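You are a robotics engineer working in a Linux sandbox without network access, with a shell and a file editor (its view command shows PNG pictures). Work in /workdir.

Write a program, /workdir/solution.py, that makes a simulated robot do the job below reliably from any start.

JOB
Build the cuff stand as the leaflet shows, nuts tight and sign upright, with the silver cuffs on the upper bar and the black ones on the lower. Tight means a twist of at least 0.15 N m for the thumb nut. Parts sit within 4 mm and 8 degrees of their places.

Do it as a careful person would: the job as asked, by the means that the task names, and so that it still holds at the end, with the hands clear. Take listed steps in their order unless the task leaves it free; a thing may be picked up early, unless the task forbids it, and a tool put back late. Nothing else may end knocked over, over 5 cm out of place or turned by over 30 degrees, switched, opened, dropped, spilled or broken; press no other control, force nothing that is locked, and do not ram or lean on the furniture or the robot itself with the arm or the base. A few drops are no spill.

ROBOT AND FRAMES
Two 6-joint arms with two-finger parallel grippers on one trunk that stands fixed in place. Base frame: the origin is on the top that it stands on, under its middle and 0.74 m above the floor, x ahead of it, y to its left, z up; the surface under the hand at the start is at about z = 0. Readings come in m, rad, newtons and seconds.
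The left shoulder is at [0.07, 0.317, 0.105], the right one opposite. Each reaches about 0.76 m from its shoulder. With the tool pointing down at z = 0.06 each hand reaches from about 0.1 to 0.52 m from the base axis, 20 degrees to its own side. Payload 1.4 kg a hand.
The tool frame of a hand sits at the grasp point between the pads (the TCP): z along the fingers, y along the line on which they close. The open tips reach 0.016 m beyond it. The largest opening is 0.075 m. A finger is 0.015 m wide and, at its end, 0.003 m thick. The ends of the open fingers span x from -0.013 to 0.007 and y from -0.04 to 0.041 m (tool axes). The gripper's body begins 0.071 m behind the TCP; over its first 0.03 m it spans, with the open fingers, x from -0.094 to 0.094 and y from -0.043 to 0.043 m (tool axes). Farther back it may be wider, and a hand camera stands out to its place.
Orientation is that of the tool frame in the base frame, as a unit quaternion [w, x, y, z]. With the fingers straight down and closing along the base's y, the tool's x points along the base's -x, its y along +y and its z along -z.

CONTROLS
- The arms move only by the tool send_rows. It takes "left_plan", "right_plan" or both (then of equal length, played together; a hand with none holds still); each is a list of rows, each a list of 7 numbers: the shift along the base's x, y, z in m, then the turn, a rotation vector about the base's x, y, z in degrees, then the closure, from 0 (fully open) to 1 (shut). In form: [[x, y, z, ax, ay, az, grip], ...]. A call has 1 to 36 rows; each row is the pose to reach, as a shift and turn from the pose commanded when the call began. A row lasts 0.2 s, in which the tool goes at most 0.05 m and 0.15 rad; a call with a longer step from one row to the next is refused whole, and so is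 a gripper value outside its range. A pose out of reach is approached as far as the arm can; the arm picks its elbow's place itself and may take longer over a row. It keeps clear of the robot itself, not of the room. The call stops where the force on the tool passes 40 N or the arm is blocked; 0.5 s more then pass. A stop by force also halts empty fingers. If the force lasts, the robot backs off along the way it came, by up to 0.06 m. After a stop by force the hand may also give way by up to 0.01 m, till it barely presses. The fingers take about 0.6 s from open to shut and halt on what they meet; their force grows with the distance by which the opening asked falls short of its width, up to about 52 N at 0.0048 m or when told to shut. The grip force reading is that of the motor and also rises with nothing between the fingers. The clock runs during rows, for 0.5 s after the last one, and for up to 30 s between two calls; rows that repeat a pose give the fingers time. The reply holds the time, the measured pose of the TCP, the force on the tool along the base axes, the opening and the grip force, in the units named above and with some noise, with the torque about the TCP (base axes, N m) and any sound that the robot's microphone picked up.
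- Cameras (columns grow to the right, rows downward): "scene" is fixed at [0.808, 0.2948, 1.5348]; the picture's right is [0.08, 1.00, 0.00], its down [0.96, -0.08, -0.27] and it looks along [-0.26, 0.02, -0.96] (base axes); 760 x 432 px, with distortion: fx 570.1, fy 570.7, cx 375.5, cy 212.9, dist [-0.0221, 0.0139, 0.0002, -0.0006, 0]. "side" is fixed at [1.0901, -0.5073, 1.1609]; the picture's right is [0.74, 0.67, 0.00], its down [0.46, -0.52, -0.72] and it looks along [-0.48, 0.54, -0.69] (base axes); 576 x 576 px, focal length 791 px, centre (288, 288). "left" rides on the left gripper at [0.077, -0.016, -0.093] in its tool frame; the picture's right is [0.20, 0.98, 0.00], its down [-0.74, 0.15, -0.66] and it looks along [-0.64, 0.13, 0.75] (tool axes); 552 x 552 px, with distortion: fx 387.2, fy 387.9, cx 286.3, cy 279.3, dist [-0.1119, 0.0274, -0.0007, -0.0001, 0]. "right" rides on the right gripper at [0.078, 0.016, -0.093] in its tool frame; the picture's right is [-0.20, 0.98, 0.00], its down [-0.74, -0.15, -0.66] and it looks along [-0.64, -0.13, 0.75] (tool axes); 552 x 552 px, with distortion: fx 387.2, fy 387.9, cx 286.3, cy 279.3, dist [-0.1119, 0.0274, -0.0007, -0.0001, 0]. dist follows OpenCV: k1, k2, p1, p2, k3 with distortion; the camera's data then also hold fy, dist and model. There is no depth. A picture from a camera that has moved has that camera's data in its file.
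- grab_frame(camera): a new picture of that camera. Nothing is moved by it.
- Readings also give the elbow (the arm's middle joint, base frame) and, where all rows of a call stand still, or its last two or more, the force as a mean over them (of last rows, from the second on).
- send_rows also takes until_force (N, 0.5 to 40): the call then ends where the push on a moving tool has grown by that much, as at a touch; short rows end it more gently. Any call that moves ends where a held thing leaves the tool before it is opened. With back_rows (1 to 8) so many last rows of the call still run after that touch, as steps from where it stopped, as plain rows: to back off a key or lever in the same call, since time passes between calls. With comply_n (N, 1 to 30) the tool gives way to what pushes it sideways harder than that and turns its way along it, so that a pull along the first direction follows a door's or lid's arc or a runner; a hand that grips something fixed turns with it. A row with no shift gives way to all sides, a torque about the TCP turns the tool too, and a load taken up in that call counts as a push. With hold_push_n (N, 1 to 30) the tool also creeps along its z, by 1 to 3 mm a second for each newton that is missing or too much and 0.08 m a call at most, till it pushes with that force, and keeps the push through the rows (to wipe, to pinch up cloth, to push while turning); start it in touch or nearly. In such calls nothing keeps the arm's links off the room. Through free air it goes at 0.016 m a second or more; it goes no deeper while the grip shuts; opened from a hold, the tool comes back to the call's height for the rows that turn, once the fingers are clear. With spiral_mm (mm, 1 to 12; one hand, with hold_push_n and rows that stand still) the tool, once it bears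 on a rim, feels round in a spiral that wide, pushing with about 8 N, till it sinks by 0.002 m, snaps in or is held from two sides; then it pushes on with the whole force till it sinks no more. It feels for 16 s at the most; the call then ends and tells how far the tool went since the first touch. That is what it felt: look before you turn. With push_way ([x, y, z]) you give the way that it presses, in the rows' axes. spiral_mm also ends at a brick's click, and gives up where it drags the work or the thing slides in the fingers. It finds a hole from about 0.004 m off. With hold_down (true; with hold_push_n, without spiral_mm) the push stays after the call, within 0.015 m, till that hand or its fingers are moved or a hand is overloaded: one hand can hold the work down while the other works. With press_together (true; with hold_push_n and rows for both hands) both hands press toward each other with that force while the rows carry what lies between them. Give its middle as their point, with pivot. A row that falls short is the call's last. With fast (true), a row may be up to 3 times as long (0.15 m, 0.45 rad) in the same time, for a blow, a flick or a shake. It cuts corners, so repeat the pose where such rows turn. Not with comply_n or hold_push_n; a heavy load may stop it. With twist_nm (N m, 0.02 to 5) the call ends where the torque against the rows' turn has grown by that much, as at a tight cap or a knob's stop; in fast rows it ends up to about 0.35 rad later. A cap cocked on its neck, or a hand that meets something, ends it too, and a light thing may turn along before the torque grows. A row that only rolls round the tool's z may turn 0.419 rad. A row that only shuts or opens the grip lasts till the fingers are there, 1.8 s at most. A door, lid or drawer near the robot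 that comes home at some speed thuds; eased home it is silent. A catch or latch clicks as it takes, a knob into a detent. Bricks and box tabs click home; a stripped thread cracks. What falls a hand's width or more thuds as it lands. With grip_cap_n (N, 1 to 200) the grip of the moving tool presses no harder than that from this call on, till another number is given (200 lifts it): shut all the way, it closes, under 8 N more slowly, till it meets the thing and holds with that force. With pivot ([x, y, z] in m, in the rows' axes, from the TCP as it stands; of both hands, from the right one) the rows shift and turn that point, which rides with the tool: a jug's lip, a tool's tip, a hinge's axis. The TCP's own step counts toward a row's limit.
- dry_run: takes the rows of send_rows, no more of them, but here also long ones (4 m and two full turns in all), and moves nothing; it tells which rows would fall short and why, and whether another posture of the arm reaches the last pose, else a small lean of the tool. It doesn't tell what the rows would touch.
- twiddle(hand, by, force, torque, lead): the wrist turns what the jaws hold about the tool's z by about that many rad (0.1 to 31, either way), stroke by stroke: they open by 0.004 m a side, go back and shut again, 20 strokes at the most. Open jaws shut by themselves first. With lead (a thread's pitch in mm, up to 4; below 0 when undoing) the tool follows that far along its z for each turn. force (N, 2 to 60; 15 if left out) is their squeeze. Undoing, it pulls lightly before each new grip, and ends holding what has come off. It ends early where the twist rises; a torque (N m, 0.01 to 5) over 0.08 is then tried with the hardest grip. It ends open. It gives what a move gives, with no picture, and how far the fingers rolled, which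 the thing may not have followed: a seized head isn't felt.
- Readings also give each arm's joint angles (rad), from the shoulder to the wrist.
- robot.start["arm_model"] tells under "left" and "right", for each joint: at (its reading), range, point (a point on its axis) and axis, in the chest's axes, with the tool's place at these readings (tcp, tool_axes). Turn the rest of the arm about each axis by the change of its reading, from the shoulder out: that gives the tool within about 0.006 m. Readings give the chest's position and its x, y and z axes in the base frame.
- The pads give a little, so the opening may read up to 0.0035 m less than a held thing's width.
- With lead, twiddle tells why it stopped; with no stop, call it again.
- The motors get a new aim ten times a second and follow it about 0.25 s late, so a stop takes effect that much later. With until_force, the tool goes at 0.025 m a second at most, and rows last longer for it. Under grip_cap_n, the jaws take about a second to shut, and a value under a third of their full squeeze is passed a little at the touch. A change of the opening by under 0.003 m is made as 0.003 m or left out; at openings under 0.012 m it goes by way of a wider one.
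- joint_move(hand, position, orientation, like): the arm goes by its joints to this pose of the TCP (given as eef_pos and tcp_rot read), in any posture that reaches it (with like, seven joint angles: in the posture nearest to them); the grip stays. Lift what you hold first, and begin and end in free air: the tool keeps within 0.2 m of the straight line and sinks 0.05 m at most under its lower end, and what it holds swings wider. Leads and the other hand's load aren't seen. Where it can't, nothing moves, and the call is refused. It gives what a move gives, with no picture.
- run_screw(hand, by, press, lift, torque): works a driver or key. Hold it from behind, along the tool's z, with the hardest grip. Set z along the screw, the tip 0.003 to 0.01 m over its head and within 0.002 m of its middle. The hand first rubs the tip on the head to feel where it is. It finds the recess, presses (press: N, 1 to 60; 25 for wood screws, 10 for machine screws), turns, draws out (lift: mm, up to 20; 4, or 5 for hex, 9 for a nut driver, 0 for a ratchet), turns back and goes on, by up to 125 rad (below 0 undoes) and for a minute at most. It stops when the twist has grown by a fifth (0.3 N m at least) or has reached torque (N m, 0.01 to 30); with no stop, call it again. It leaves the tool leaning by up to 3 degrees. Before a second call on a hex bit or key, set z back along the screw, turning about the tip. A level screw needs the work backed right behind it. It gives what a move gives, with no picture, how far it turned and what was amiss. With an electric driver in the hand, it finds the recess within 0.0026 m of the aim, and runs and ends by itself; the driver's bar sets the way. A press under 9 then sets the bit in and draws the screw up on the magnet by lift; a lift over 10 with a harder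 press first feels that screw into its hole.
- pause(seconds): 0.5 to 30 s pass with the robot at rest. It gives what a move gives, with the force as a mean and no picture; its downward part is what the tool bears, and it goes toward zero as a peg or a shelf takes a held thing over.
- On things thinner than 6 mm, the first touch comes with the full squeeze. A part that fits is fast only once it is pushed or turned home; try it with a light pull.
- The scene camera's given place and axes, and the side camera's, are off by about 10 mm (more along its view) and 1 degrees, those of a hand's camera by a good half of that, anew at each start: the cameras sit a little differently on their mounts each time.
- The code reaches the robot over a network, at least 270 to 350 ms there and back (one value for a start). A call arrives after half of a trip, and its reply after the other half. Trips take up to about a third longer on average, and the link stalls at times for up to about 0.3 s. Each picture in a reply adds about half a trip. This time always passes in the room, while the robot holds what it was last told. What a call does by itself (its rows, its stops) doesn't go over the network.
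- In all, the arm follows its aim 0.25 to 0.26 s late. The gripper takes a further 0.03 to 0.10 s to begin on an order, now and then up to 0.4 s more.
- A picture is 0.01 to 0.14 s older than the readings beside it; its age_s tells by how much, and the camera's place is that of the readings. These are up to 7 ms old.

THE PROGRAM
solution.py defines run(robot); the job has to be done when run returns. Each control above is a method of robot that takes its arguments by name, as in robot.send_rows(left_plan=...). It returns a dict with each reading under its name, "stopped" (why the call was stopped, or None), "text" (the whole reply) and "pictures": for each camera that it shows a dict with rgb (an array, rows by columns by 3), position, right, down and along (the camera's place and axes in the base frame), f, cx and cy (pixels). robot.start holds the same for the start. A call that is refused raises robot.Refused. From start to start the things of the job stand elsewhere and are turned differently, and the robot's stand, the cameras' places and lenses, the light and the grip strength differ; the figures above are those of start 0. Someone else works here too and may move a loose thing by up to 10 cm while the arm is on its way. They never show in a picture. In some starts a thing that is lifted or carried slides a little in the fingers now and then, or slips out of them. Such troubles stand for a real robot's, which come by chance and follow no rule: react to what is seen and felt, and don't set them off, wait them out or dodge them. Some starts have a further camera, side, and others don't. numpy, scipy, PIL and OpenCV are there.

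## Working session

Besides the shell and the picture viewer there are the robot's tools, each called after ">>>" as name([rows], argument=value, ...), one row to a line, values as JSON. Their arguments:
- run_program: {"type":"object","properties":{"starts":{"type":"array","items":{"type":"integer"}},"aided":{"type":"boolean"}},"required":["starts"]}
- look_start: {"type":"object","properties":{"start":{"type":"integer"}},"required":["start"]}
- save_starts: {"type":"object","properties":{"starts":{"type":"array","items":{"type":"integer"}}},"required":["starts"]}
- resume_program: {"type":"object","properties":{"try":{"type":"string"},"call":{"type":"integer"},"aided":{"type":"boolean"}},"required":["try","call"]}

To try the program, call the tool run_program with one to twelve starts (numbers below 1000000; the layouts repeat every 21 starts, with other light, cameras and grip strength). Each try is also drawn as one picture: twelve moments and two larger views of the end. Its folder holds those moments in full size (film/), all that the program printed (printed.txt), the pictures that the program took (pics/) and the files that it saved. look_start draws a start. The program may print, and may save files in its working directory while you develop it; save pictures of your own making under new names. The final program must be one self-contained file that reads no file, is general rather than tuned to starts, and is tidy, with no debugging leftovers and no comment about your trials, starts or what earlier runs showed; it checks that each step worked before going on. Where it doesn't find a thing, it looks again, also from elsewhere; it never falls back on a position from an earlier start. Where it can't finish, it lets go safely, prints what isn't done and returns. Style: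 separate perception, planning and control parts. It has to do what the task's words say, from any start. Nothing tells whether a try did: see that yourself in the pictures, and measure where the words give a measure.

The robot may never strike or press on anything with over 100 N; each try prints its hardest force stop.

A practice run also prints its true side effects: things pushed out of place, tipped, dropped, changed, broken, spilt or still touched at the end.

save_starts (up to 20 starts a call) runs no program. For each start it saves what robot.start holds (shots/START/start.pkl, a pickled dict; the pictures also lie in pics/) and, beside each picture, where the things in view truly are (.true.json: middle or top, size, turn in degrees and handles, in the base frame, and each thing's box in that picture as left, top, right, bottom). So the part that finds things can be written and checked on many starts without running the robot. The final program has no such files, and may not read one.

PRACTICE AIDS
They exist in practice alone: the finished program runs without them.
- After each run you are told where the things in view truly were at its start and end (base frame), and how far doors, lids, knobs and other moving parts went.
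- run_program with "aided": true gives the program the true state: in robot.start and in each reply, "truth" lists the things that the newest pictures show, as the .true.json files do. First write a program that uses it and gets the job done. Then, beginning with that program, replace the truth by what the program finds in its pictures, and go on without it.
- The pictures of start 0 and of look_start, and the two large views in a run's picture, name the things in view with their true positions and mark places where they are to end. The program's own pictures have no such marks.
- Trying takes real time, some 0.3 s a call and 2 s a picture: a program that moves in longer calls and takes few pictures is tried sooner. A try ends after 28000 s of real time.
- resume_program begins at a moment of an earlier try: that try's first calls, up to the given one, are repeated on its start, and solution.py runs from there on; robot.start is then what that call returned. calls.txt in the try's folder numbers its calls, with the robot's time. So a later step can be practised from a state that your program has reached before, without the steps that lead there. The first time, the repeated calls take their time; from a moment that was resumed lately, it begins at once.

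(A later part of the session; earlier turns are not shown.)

```bash
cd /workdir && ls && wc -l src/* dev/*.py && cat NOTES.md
```

```text
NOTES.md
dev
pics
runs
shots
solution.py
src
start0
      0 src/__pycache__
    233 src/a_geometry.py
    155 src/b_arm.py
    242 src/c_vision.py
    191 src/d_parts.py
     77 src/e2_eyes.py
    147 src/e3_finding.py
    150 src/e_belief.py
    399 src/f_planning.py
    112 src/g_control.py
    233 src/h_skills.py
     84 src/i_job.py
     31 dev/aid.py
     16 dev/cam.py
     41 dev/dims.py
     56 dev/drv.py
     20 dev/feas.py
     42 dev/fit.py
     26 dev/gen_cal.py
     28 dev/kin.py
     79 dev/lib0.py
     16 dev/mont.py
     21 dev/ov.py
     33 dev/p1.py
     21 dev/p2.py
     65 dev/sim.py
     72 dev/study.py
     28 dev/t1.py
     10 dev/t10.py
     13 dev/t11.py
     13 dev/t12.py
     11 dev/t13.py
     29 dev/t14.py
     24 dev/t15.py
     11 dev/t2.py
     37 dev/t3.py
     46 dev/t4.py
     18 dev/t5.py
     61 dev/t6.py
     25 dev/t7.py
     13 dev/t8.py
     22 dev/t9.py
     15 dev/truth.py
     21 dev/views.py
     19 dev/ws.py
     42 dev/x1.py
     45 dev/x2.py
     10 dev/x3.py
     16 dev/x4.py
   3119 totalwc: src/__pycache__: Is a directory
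```

```bash
cd /workdir && cat src/a_geometry.py src/b_arm.py src/d_parts.py
```

```text
import functools
import itertools
from collections import namedtuple

import cv2
import numpy as np
from scipy.spatial import ConvexHull
from scipy.spatial.transform import Rotation

MM = 0.001
DEG = np.pi / 180
X, Y, Z = np.eye(3)


class Trouble(Exception):
    """A step did not work, or there is no way to do it."""


# ----------------------------------------------------------------------------------------------
# Geometry: poses are 4 x 4 matrices, small motions are (shift, rotation vector) in a pose's axes
# ----------------------------------------------------------------------------------------------

def unit(v):
    v = np.asarray(v, float)
    return v / np.maximum(np.linalg.norm(v, axis=-1, keepdims=True), 1e-12)


def wrap(angle, period=2 * np.pi):
    return (angle + period / 2) % period - period / 2


def pose(at=(0, 0, 0), axes=None):
    T = np.eye(4)
    T[:3, 3] = at
    if axes is not None:
        T[:3, :3] = axes
    return T


def shift(x=0.0, y=0.0, z=0.0):
    return pose((x, y, z))


def turn(axis, angle):
    return pose(axes=cv2.Rodrigues(np.asarray(axis, float) * angle)[0])


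def inverse(T):
    return pose(-T[:3, :3].T @ T[:3, 3], T[:3, :3].T)


def carry(T, points):
    """Points from a pose's axes to those that it is given in; T may be a stack of poses."""
    if T.ndim == 2:
        return np.asarray(points) @ T[:3, :3].T + T[:3, 3]
    return points @ np.swapaxes(T[..., :3, :3], -1, -2) + T[..., None, :3, 3]


def rotation_vector(R):
    v = np.array([R[2, 1] - R[1, 2], R[0, 2] - R[2, 0], R[1, 0] - R[0, 1]]) / 2
    sine, cosine = np.linalg.norm(v), (np.trace(R) - 1) / 2
    if cosine < -0.9:
        return Rotation.from_matrix(R).as_rotvec()
    return v * (np.arctan2(sine, cosine) / sine if sine > 1e-9 else 1.0)


def nudged(T, motion):
    return T @ pose(motion[:3], cv2.Rodrigues(np.array(motion[3:6], float))[0])


def motion_between(A, B):
    """The small motion m for which nudged(A, m) is B."""
    D = inverse(A) @ B
    return np.r_[D[:3, 3], rotation_vector(D[:3, :3])]


def blend(A, B, share):
    return nudged(A, share * motion_between(A, B))


def apart(A, B):
    """Distance and angle between two poses."""
    m = motion_between(A, B)
    return np.linalg.norm(m[:3]), np.linalg.norm(m[3:])


def heading(v):
    return np.arctan2(v[1], v[0])


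def lean(T):
    """Angle between a pose's z and the vertical."""
    return np.arccos(np.clip(T[2, 2], -1, 1))


def spread(shifts, turns):
    """Covariance of a small motion from its standard deviations in mm and degrees."""
    return np.diag(np.r_[np.broadcast_to(shifts, 3) * MM, np.broadcast_to(turns, 3) * DEG] ** 2)


class Solid:
    """A convex piece, with its face planes and its edges."""

    def __init__(self, corners, round_about=None):
        self.corners, self.round_about = np.asarray(corners, float), round_about
        hull = ConvexHull(self.corners)
        _, first = np.unique(np.round(hull.equations * [1, 1, 1, 10], 4) + 0.0, axis=0, return_index=True)
        self.planes = hull.equations[first]
        self.centre = (self.corners.min(0) + self.corners.max(0)) / 2
        self.half = np.ptp(self.corners, axis=0) / 2
        self.radius = np.linalg.norm(self.corners - self.centre, axis=1).max()
        self.edges = []
        for i, (facet, neighbours) in enumerate(zip(hull.simplices, hull.neighbors)):
            for k, j in enumerate(neighbours):
                a, b = hull.equations[i, :3], hull.equations[j, :3]
                if i < j and a @ b < 0.9999:
                    self.edges.append((*self.corners[np.delete(facet, k)], a, b))

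    def distance(self, points):
        """Distance from the box or cylinder around the piece; negative inside."""
        off = np.abs(points - self.centre)
        if self.round_about is None:
            beyond = off - self.half
        else:
            i, j, k = np.roll([0, 1, 2], -self.round_about)
            beyond = np.stack([off[..., i] - self.half[i], np.hypot(off[..., j], off[..., k]) - self.half[j]], -1)
        return np.linalg.norm(np.maximum(beyond, 0), axis=-1) + np.minimum(beyond.max(-1), 0)

    def blocks(self, points, eye, margin):
        """Whether the sight lines from the points to the eye pass through the piece."""
        start = points @ self.planes[:, :3].T + self.planes[:, 3] - margin
        slope = self.planes[:, :3] @ eye + self.planes[:, 3] - margin - start
        cross = -start / np.where(np.abs(slope) < 1e-12, 1e-12, slope)
        enter = np.where(slope < 0, cross, 0).max(1)
        leave = np.where(slope >= 0, cross, 1).min(1)
        return enter < leave


def box(xs, ys, zs, rounding=0.0):
    """A box from its ranges in mm; a single number is a width about zero."""
    ranges = [(-r / 2, r / 2) if np.isscalar(r) else r for r in (xs, ys, zs)]
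    corners = np.array(list(itertools.product(*ranges)), float)
    if rounding:
        signs = np.array(list(itertools.product((-1, 1), repeat=3)))
        insets = [order for inset in ((0, 0.732, 0.732), (0.268, 0.268, 0.732)) for order in itertools.permutations(inset)]
        corners = np.vstack([corners - rounding * signs * inset for inset in sorted(set(insets))])
    return Solid(corners * MM)


def prism(sides, levels, axis=2):
    """A regular prism or cone from (place along the axis, width across flats) pairs in mm."""
    angles = (np.arange(sides) + 0.5) * 2 * np.pi / sides
    grow = 0.5 / np.cos(np.pi / sides) if sides == 4 else 0.5
    corners = [(grow * w * np.cos(a), grow * w * np.sin(a), h) for h, w in levels for a in angles]
    return Solid(np.roll(np.array(corners), axis - 2, axis=1) * MM, axis if sides > 4 else None)


def outline(corners, normal, closed=True):
    """Edges drawn on a face, such as the rim of a hole, from corners in mm."""
    corners, normal = np.array(corners, float) * MM, np.array(normal, float)
    pairs = zip(corners, np.roll(corners, -1, 0)) if closed else zip(corners, corners[1:])
    return [(a, b, normal, normal) for a, b in pairs]


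def rectangle(x, y, width, depth, z, up=1):
    corners = [(x + i * width / 2, y + j * depth / 2, z) for i, j in ((-1, -1), (1, -1), (1, 1), (-1, 1))]
    return outline(corners, up * Z)


def circle(diameter, z, up=1):
    angles = np.arange(16) * np.pi / 8
    return outline([(diameter / 2 * np.cos(a), diameter / 2 * np.sin(a), z) for a in angles], up * Z)


class Shape:
    """Convex pieces, with points along their edges that are matched to pictures."""
    roughness = 1.0

    def __init__(self, solids, marks=(), spacing=2.0, edges=None, bare=False, swell=0.15):
        self.solids, self.bare, self.swell = list(solids), bare, swell * MM
        edges = [e for s in self.solids for e in s.edges] if edges is None else edges
        rows = []
        for a, b, left, right in [*edges, *marks]:
            length = np.linalg.norm(b - a)
            count = max(1, round(length / (spacing * MM)))
            for share in (np.arange(count) + 0.5) / count:
                rows.append(np.r_[a + share * (b - a), (b - a) / length, left, right])
        self.points, self.tangents, self.left, self.right = np.split(np.array(rows), 4, axis=1)
        bend = (self.left * self.right).sum(1)
        self.sharp = (bend < 0.85) | (bend > 0.99999)
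        self.corners = np.vstack([s.corners for s in self.solids])
        self.radius = np.linalg.norm(self.corners, axis=1).max()

    def distance(self, points):
        return np.min([s.distance(points) for s in self.solids], axis=0)

    def blocks(self, points, eye, margin):
        hidden = np.zeros(len(points), bool)
        rays = unit(points - eye)
        for solid in self.solids:
            near = np.linalg.norm(np.cross(rays, solid.centre - eye), axis=1) < solid.radius + 2 * abs(margin)
            if near.any():
                hidden[near] |= solid.blocks(points[near], eye, margin)
        return hidden

    def seen_from(self, eye):
        """Indices of the edge points that show from there."""
        rays = unit(eye - self.points)
        left, right = (rays * self.left).sum(1), (rays * self.right).sum(1)
        shown = np.flatnonzero(np.where(self.sharp, np.maximum(left, right) > 0.03, left * right < 0))
        if self.bare:
            return shown
        starts = self.points[shown] + rays[shown] * 0.6 * MM
        return shown[~self.blocks(starts, eye, -0.05 * MM)]


class Ring(Shape):
    """An open ring of beads about x, gap down. Only its outline is matched; else it counts as a cylinder."""
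    roughness = 1.6

    def __init__(self, length, width, bore, gap):
        angles = np.linspace(gap - np.pi, np.pi - gap, 19)
        self.ways = np.c_[0 * angles, np.sin(angles), np.cos(angles)]
        self.wall = Shape(Solid([(x * X + across * way) / 2 * MM for x in (-length, length) for across in (bore, width)
                                 for way in pair]) for pair in zip(self.ways, self.ways[1:]))
        edges = [edge for plate in self.wall.solids for edge in plate.edges]
        super().__init__([prism(24, [(-length / 2, width), (length / 2, width)], 0)], edges=edges, spacing=3, swell=0.4)

    def seen_from(self, eye):
        rays = unit(self.points - eye)
        aside = unit(np.cross(rays, self.tangents)) * 0.15 * MM
        left, right = (self.wall.blocks(self.points + 0.1 * rays + k * aside, eye, 0) for k in (-1, 1))
        return np.flatnonzero(left != right)
from a_geometry import *  # dev


# ----------------------------------------------------------------------------------------------
# The left arm: kinematics, its errors, and the room that it takes up
# ----------------------------------------------------------------------------------------------

CAMERA_MOUNT = pose((0.0776, -0.0162, -0.0935), Rotation.from_matrix(
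    [[0.2037, -0.7385, -0.6427], [0.9790, 0.1536, 0.1337], [0.0, -0.6565, 0.7543]]).as_matrix())
FULL_OPENING = 0.075
FINGER_TIP = 0.015


class Arm:
    """Closed-form kinematics, measured off the robot's arm model. Works on stacks of postures."""

    def __init__(self, model, chest):
        self.joints = [i for i, axis in enumerate(model['axis']) if np.linalg.norm(axis) > 0.5]
        self.limits = np.array(model['range'])[self.joints]
        square = np.array([0, 0, 1, 0, 1, 0]) * np.pi / 2
        T, points = pose(), []
        for i, angle in zip(self.joints, square):
            point = np.add(model['point'][i], chest)
            points.append(carry(T, point))
            T = T @ pose(point) @ turn(unit(model['axis'][i]), angle - model['at'][i]) @ pose(-point)
        tcp = carry(T, np.add(model['tcp'], chest))
        self.foot = points[0] * [1, 1, 0]
        self.shoulder = (points[1] - self.foot)[[0, 2]]
        self.upper = points[2][2] - points[1][2]
        self.fore = (points[3] - points[2])[[0, 2]]
        self.wrist = points[4][0] - points[3][0]
        self.tool = np.array([points[5][2] - tcp[2], 0, tcp[0] - points[4][0]])

    def chain(self, q):
        """Tool poses, and the shoulder, elbow, forearm ends, wrist centre and the wrist's axes."""
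        q = np.asarray(q, float)
        q1, q2, q3, q4, q5, q6 = np.moveaxis(q[..., None], -2, 0)
        out, side = np.cos(q1) * X - np.sin(q1) * Y, np.sin(q1) * X + np.cos(q1) * Y

        def pitched(angle):
            return np.cos(angle) * out - np.sin(angle) * Z, np.sin(angle) * out + np.cos(angle) * Z

        shoulder = self.foot + self.shoulder[0] * out + self.shoulder[1] * Z
        elbow = shoulder + self.upper * pitched(q2)[1]
        ahead, up = pitched(q2 + q3 - np.pi / 2)
        knuckle = elbow + self.fore[1] * up
        bend = knuckle + self.fore[0] * ahead
        ahead, up = pitched(q2 + q3 + q4 - np.pi / 2)
        centre = bend + self.wrist * ahead
        z, across = np.sin(q5) * ahead - np.cos(q5) * side, np.cos(q5) * ahead + np.sin(q5) * side
        x, y = -np.cos(q6) * up - np.sin(q6) * across, np.cos(q6) * across - np.sin(q6) * up
        T = np.zeros(q.shape[:-1] + (4, 4))
        T[..., :3, :] = np.stack([x, y, z, centre + self.tool[0] * x + self.tool[2] * z], axis=-1)
        T[..., 3, 3] = 1
        return T, (shoulder, elbow, knuckle, bend, centre, side, up)

    def forward(self, q):
        return self.chain(q)[0]

    def backward(self, T):
        """Postures for tool poses, not held to the joints' limits; NaN where out of reach."""
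        x, _, z, at = np.moveaxis(np.asarray(T)[..., :3, :], -1, 0)
        centre = at - self.tool[0] * x - self.tool[2] * z - self.foot
        q1 = -np.arctan2(centre[..., 1], centre[..., 0])
        cos, sin = np.cos(q1)[..., None], np.sin(q1)[..., None]
        out, side = cos * X - sin * Y, sin * X + cos * Y
        q5 = np.arccos(np.clip(-(z * side).sum(-1), -1, 1))
        pitch = np.arctan2(-z[..., 2], (z * out).sum(-1))
        up = np.sin(pitch)[..., None] * out + np.cos(pitch)[..., None] * Z
        q6 = np.arctan2((x * np.cross(z, up)).sum(-1), -(x * up).sum(-1))
        far = (centre * out).sum(-1) - self.shoulder[0] - self.wrist * np.cos(pitch)
        high = centre[..., 2] - self.shoulder[1] + self.wrist * np.sin(pitch)
        fore = np.linalg.norm(self.fore)
        cosine = (far ** 2 + high ** 2 - self.upper ** 2 - fore ** 2) / (2 * self.upper * fore)
        fold = np.where(np.abs(cosine) < 1, np.arccos(np.clip(cosine, -1, 1)), np.nan)
        q2 = np.arctan2(far, high) - np.arctan2(fore * np.sin(fold), self.upper + fore * np.cos(fold))
        q3 = fold + np.arctan2(self.fore[1], self.fore[0])
        return np.stack([q1, q2, q3, pitch - q2 - q3 + np.pi / 2, q5, q6], axis=-1)

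    def weight_torques(self, q, load):
        """Rough torque of gravity on each joint (N m), with a load (kg) at the fingers."""
        T, (shoulder, elbow, knuckle, bend, centre, side, up) = self.chain(q)
        z, tcp = T[..., :3, 2], T[..., :3, 3]
        masses = [(1, (shoulder + elbow) / 2, 1.4), (2, (knuckle + bend) / 2, 1.0), (3, (bend + centre) / 2, 0.45),
                  (5, centre + 0.045 * z + 0.002 * T[..., :3, 0], 0.95), (5, tcp, load)]
        joints = [(shoulder, 0 * side), (shoulder, side), (elbow, side), (bend, side), (centre, up), (centre, -z)]
        return np.stack([sum(9.81 * mass * (axis * np.cross(Z, at - point)).sum(-1)
                             for link, at, mass in masses if link >= j)
                         for j, (point, axis) in enumerate(joints)], axis=-1)

    def room(self, q):
        """Least distance of any joint from the end of its useful range (rad); negative if beyond."""
        low = np.maximum(self.limits[:, 0], [-1.9, -0.85, 0.42, -1.5, 0.25, -3])
        high = np.minimum(self.limits[:, 1], [1.3, 2.0, 2.75, 2.0, 2.89, 3])
        return np.nan_to_num(np.minimum(q - low, high - q).min(-1), nan=-1.0)

    def link_balls(self, q):
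        """Centres and radii of balls that cover the upper arm, the forearm and the wrist."""
        _, (shoulder, elbow, knuckle, bend, centre, side, up) = self.chain(q)
        balls = [(shoulder + s * (elbow - shoulder), 0.04) for s in np.linspace(0, 1, 7)]
        balls += [(knuckle + s * (bend - knuckle), 0.038) for s in np.linspace(0, 1, 7)]
        balls += [(bend + k * 0.025 * side, 0.04) for k in (-1, 1)]
        balls += [(centre + 0.06 * up, 0.042), ((centre + bend) / 2 + 0.045 * up, 0.04)]
        return np.stack([b[0] for b in balls], axis=-2), np.array([b[1] for b in balls])


FINGER_SECTIONS = [(15.4, -6, 2.8), (0, -16.7, 5.0), (-13, -28.5, 7.6), (-34, -48, 16), (-47, -68, 21),
                   (-55, -94, 24), (-71, -94, 24)]
FINGER_FRONT = 7.3
FINGER_OUTLINE = [(7.54, 19.77, -42.93), (7.15, 7.57, -12.83), (7.0, 2.78, 15.02), (6.45, -0.06, 14.21),
                  (-4.03, -0.02, 14.27), (-16.54, -0.06, 0.16), (-47.84, 2.08, -34.42)]


def hand_shape(opening):
    """The hand as its own camera sees it; only the fingers' outline is matched to pictures."""
    solids, edges = [box((-85, 14), 130, (-95, -61))], []
    for sign in (-1, 1):
        def place(x, y, z):
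            return np.array([x, sign * (opening / 2 / MM + y), z]) * MM

        for sections in (FINGER_SECTIONS[:3], FINGER_SECTIONS[2:5], FINGER_SECTIONS[4:]):
            solids.append(Solid([place(x, y, z) for z, back, thick in sections
                                 for x in (FINGER_FRONT, back) for y in (max(-0.06 * z, 0), thick)]))
        corners = np.array([place(*c) for c in FINGER_OUTLINE])
        for a, b in list(zip(corners, corners[1:]))[:6 if opening > (0.055 if sign < 0 else 0.03) else 2]:
            toward = unit(CAMERA_MOUNT[:3, 3] - a)
            edges.append((a + 0.1 * (b - a), b + 0.1 * (a - b), toward, toward))
    return Shape(solids), Shape(solids, edges=edges, spacing=1.5, bare=True, swell=0.001)


def finger_balls():
    """Balls (x, y, z, radius in the tool's axes) that cover the shut fingers."""
    balls = []
    levels, backs, thicks = np.array(FINGER_SECTIONS[::-1], float).T
    for z in (14, 10, 6, 1, -5, -12, -20, -29, -39, -50, -61):
        back, radius = np.interp(z, levels, backs), np.interp(z, levels, thicks) / 2
        for x in np.linspace(FINGER_FRONT - radius, back + radius, int((FINGER_FRONT - back) / (radius + 4)) + 2):
            balls += [(x, sign * radius, z, radius) for sign in (-1, 1)]
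    return np.array(balls) * MM


def palm_balls():
    """The same for the gripper's body, the wrist and the camera on its stalk."""
    balls = [(x, y, -81, 13) for x in np.linspace(-82, 2, 5) for y in np.linspace(-36, 36, 5)]
    balls += [(-44, 0, z, 33) for z in range(-110, -200, -20)] + [(-78, 0, -103, 22)]
    balls += [(82 - 100 * s, -17 + 13 * s, -105 - 20 * s, 8) for s in np.linspace(0.2, 1, 7)] + [(82, -17, -103, 20)]
    return np.array(balls) * MM


FINGER_BALLS, PALM_BALLS = finger_balls(), palm_balls()


def opened_fingers(openings):
    """The finger balls' centres for each opening."""
    return FINGER_BALLS[:, :3] + np.sign(FINGER_BALLS[:, 1:2]) * Y * np.asarray(openings)[..., None, None] / 2
from b_arm import *  # dev


# ----------------------------------------------------------------------------------------------
# The parts: their shapes (mm), how they may be held, and where the leaflet puts them
# ----------------------------------------------------------------------------------------------

BOARD_TOP = 0.009
BASE_HEIGHT = 0.026
SLOT_Y, SLOT_DEPTH, SHORT_Y, TALL_Y, HOLE = -63.2, 10, -22.2, 51.95, 14.95
SHORT_BODY, TALL_BODY, TENON, SPIGOT, STUD = 60, 145, 19, 46, 10
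BAR_LENGTH, BAR_WIDTH, NUT_HEIGHT, THREAD, PITCH = 228, 46, 12.2, 6.5, 1
CUFF_LENGTH, CUFF_WIDTH, CUFF_BORE, CUFF_GAP, CUFF_PLACE = 45, 65, 59, 24 * DEG, 56


def turns(axes, angles):
    """A stack of poses, turned about the axes by the angles."""
    T = np.tile(np.eye(4), (len(angles), 1, 1))
    T[:, :3, :3] = Rotation.from_rotvec(np.asarray(axes) * np.asarray(angles)[:, None]).as_matrix()
    return T


def shifts(x=0.0, y=0.0, z=0.0):
    """A stack of poses, shifted by so many mm."""
    offsets = np.stack(np.broadcast_arrays(x, y, z), axis=-1) * MM
    T = np.tile(np.eye(4), offsets.shape[:-1] + (1, 1))
    T[..., :3, 3] = offsets
    return T


def pinch(random, count, tilt, depths):
    """Tool poses that pinch the origin along y from above, tilted about y by up to so many degrees."""
    depth = random.uniform(*depths, count)
    return (turns(Z, np.pi * random.integers(2, size=count)) @ turns(Y, random.uniform(-tilt, tilt, count) * DEG)
            @ turn(Y, np.pi) @ shifts(x=4.5 - 0.42 * depth, z=-depth))


class Kind:
    """A sort of part. Its z is up once it is fitted; twins are the turns that leave it the same."""
    weight = 0.0
    squeeze = 30
    blur = spread(0.15, 0.1)
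    twins = [pose()]
    rests = []

    def grasps(self, random, count):
        """Tool poses in the part's axes, the width held, and how much each is to be avoided."""
        raise NotImplementedError


class Board(Kind):
    shape = Shape([box(840, 340, (-9, 0))], spacing=8)


class Holder(Kind):
    shape = Shape([box(60, 40, (0, 14))])


class Base(Kind):
    shape = Shape([box(200, 156, (-26, 0))], rectangle(0, SHORT_Y, HOLE, HOLE, 0) + rectangle(0, TALL_Y, HOLE, HOLE, 0)
                  + rectangle(0, SLOT_Y, 82, 4.2, 0), 3)
    balls = np.array([(x, y, -24, 2) for x in np.linspace(-98, 98, 13) for y in np.linspace(-76, 76, 10)]) * MM
    weight, squeeze = 0.75, 200
    blur = spread(0.1, 0.03)
    rests = [shift(z=BASE_HEIGHT)]
    hole_grasps = [(shift(y=(SHORT_Y + TALL_Y) / 2 * MM) @ turn(Z, side) @ shift(x=-offset * MM)
                    @ turn(Y, (180 - tilt) * DEG) @ shift(x=-0.007, z=-0.0155), cost)
                   for tilt, offset, cost in ((38, 1, 0), (28, 3, 1), (18, 4.5, 2.5)) for side in (0, np.pi)]


class Sign(Kind):
    shape = Shape([box(80, 3, 45.3, 0.9)])
    balls = np.array([(x, 0, z, 2) for x in np.linspace(-38, 38, 9) for z in (-20.5, -10, 0, 10, 20.5)]) * MM
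    twins = [pose(), turn(Z, np.pi)]
    weight = 0.015

    def grasps(self, random, count):
        x, z = random.uniform(-25, 25, count), random.uniform(3, 14, count)
        G = shifts(x=x, z=z) @ pinch(random, count, 60, (4, 9))
        return G, np.full(count, 3 * MM), (x / 25) ** 2 + 1 + G[:, 2, 2]


class Post(Kind):
    twins = [turn(Z, k * np.pi / 2) for k in range(4)]
    squeeze = 200

    def __init__(self, body):
        self.body, top = body, body + SPIGOT
        self.shape = Shape([prism(4, [(-TENON, 11.5), (2.85 - TENON, 14.1), (0, 14.1)]), box(20, 20, (0, body), 1.05),
                            prism(4, [(body, 10.05), (top - 5, 10.05), (top, 5.5)]),
                            prism(16, [(top, 5.4), (top + STUD - 0.8, 5.4), (top + STUD, 4)])], spacing=1.2)
        self.balls = np.array([(0, 0, z, 10 if 10 <= z <= body - 10 else 7)
                               for z in range(7 - TENON, top + STUD, 8)]) * MM
        self.weight = 0.03 + 0.0003 * body
        self.rests = [shift(z=0.01) @ turn(Y, np.pi / 2) @ shift(z=-body / 2 * MM)]

    def grasps(self, random, count):
        z = random.uniform(12, self.body - 7, count)
        G = (shifts(z=z) @ turns(Z, np.pi / 2 * random.integers(4, size=count)) @ turn(Y, np.pi / 2)
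             @ pinch(random, count, 50, (6, 11)))
        return G, np.full(count, 20 * MM), ((z - 45) / 30) ** 2


class Bar(Kind):
    shape = Shape([box(34, BAR_WIDTH, BAR_WIDTH, 1.3), prism(48, [(-114, 33), (-106.2, 45), (106.2, 45), (114, 33)], 0)],
                  rectangle(0, 0, 11.3, 11.3, 23) + rectangle(0, 0, 11.3, 11.3, -23, -1))
    balls = np.array([(x, 0, 0, 23) for x in np.linspace(-95, 95, 15)]) * MM
    twins = [pose(), turn(Z, np.pi), turn(X, np.pi), turn(Y, np.pi)]
    weight, squeeze = 0.15, 50
    rests = [shift(z=0.023)]

    def grasps(self, random, count):
        on_block = random.random(count) < 0.4
        x = np.where(on_block, random.uniform(-5, 5, count), random.choice([-1, 1], count) * random.uniform(29, 40, count))
        roll = np.where(on_block, np.pi / 2 * random.integers(4, size=count), random.uniform(-np.pi, np.pi, count))
        G = (shifts(x=x) @ turns(X, roll) @ shifts(z=on_block * random.uniform(0, 12, count))
             @ pinch(random, count, 42, (2, 10)))
        return G, np.full(count, BAR_WIDTH * MM), (x / 30) ** 2


class Nut(Kind):
    shape = Shape([prism(24, [(-6.1, 23.7), (6.1, 23.7)])], circle(6.55, 6.1) + circle(6.55, -6.1, -1), 1.5)
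    balls = np.array([(6 * np.cos(a), 6 * np.sin(a), 0, 6) for a in np.arange(6) * np.pi / 3]) * MM
    twins = [turn(Z, k * np.pi / 12) @ flip for flip in (pose(), turn(X, np.pi)) for k in range(24)]
    weight = 0.04
    rests = [shift(z=0.006)]

    def grasps(self, random, count):
        G = (turns(X, np.pi * random.integers(2, size=count)) @ turns(Z, random.uniform(0, np.pi, count))
             @ shifts(z=random.uniform(1, 3, count)) @ pinch(random, count, 42, (8, 12)))
        return G, np.full(count, 24 * MM), 0 * G[:, 0, 0]


class Cuff(Kind):
    twins = [pose(), turn(Z, np.pi)]
    weight, squeeze = 0.06, 25
    blur = spread(0.8, 1)

    def __init__(self):
        self.shape = Ring(CUFF_LENGTH - 1, CUFF_WIDTH, CUFF_BORE, CUFF_GAP)
        self.balls = np.array([(*(x * X + (CUFF_WIDTH + CUFF_BORE) / 4 * way), 1.5)
                               for x in (-21, 0, 21) for way in self.shape.ways]) * MM
        self.rests = [shift(z=CUFF_WIDTH / 2 * np.cos(CUFF_GAP) * MM)]

    def grasps(self, random, count):
        by_rims = random.random(count) < 0.5
        x = random.uniform(-8, 8, count)
        across = shifts(x=x) @ turns(X, random.uniform(-40, 40, count) * DEG) @ pinch(random, count, 80, (3, 9))
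        rims = (turns(X, random.uniform(-100, 100, count) * DEG) @ shifts(z=(CUFF_WIDTH + CUFF_BORE) / 4)
                @ turn(Z, np.pi / 2) @ pinch(random, count, 25, (8, 10)))
        return (np.where(by_rims[:, None, None], rims, across), np.where(by_rims, CUFF_LENGTH, CUFF_WIDTH) * MM,
                np.where(by_rims, 1.0, (x / 12) ** 2))


BOARD, HOLDER, BASE, SIGN, BAR, NUT = Board(), Holder(), Base(), Sign(), Bar(), Nut()
SHORT_POST, TALL_POST, SILVER_CUFF, BLACK_CUFF = Post(SHORT_BODY), Post(TALL_BODY), Cuff(), Cuff()

Step = namedtuple('Step', 'name kind seat way')


def from_above(travel, y=0.0, z=0.0):
    """A way down onto a place: well over it, just before the parts meet, half on, home."""
    return shifts(y=y, z=z + np.array([travel + 14, travel + 3, travel / 2, 0]))


def onto_stud(body):
    """A nut's way down to the start of the thread, and a first turn on it."""
    way = from_above(STUD - THREAD, z=body + BAR_WIDTH + THREAD + NUT_HEIGHT / 2)
    return np.concatenate([way, way[-1] @ turns(Z, np.array([-20, -40, -60]) * DEG)])


def from_end(side):
    """A cuff's way along a bar: off its end, just before it, half on, at its place, hanging."""
    clear = (BAR_LENGTH + CUFF_LENGTH) / 2
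    return shifts(x=side * np.array([clear + 20, clear + 6, clear - 40, CUFF_PLACE, CUFF_PLACE]),
                  z=np.array([0, 0, 0, 0, (BAR_WIDTH - CUFF_BORE) / 2]))


LEAFLET = [
    Step('sign', SIGN, 'base', from_above(SLOT_DEPTH, SLOT_Y, 22.5 - SLOT_DEPTH)),
    Step('short post', SHORT_POST, 'base', from_above(TENON, SHORT_Y)),
    Step('tall post', TALL_POST, 'base', from_above(TENON, TALL_Y)),
    Step('lower bar', BAR, 'short post', from_above(SPIGOT + STUD, z=SHORT_BODY + BAR_WIDTH / 2)),
    Step('upper bar', BAR, 'tall post', from_above(SPIGOT + STUD, z=TALL_BODY + BAR_WIDTH / 2)),
    Step('lower nut', NUT, 'short post', onto_stud(SHORT_BODY)),
    Step('upper nut', NUT, 'tall post', onto_stud(TALL_BODY)),
    Step('first silver cuff', SILVER_CUFF, 'upper bar', from_end(1)),
    Step('second silver cuff', SILVER_CUFF, 'upper bar', from_end(-1)),
    Step('first black cuff', BLACK_CUFF, 'lower bar', from_end(1)),
    Step('second black cuff', BLACK_CUFF, 'lower bar', from_end(-1)),
]
```

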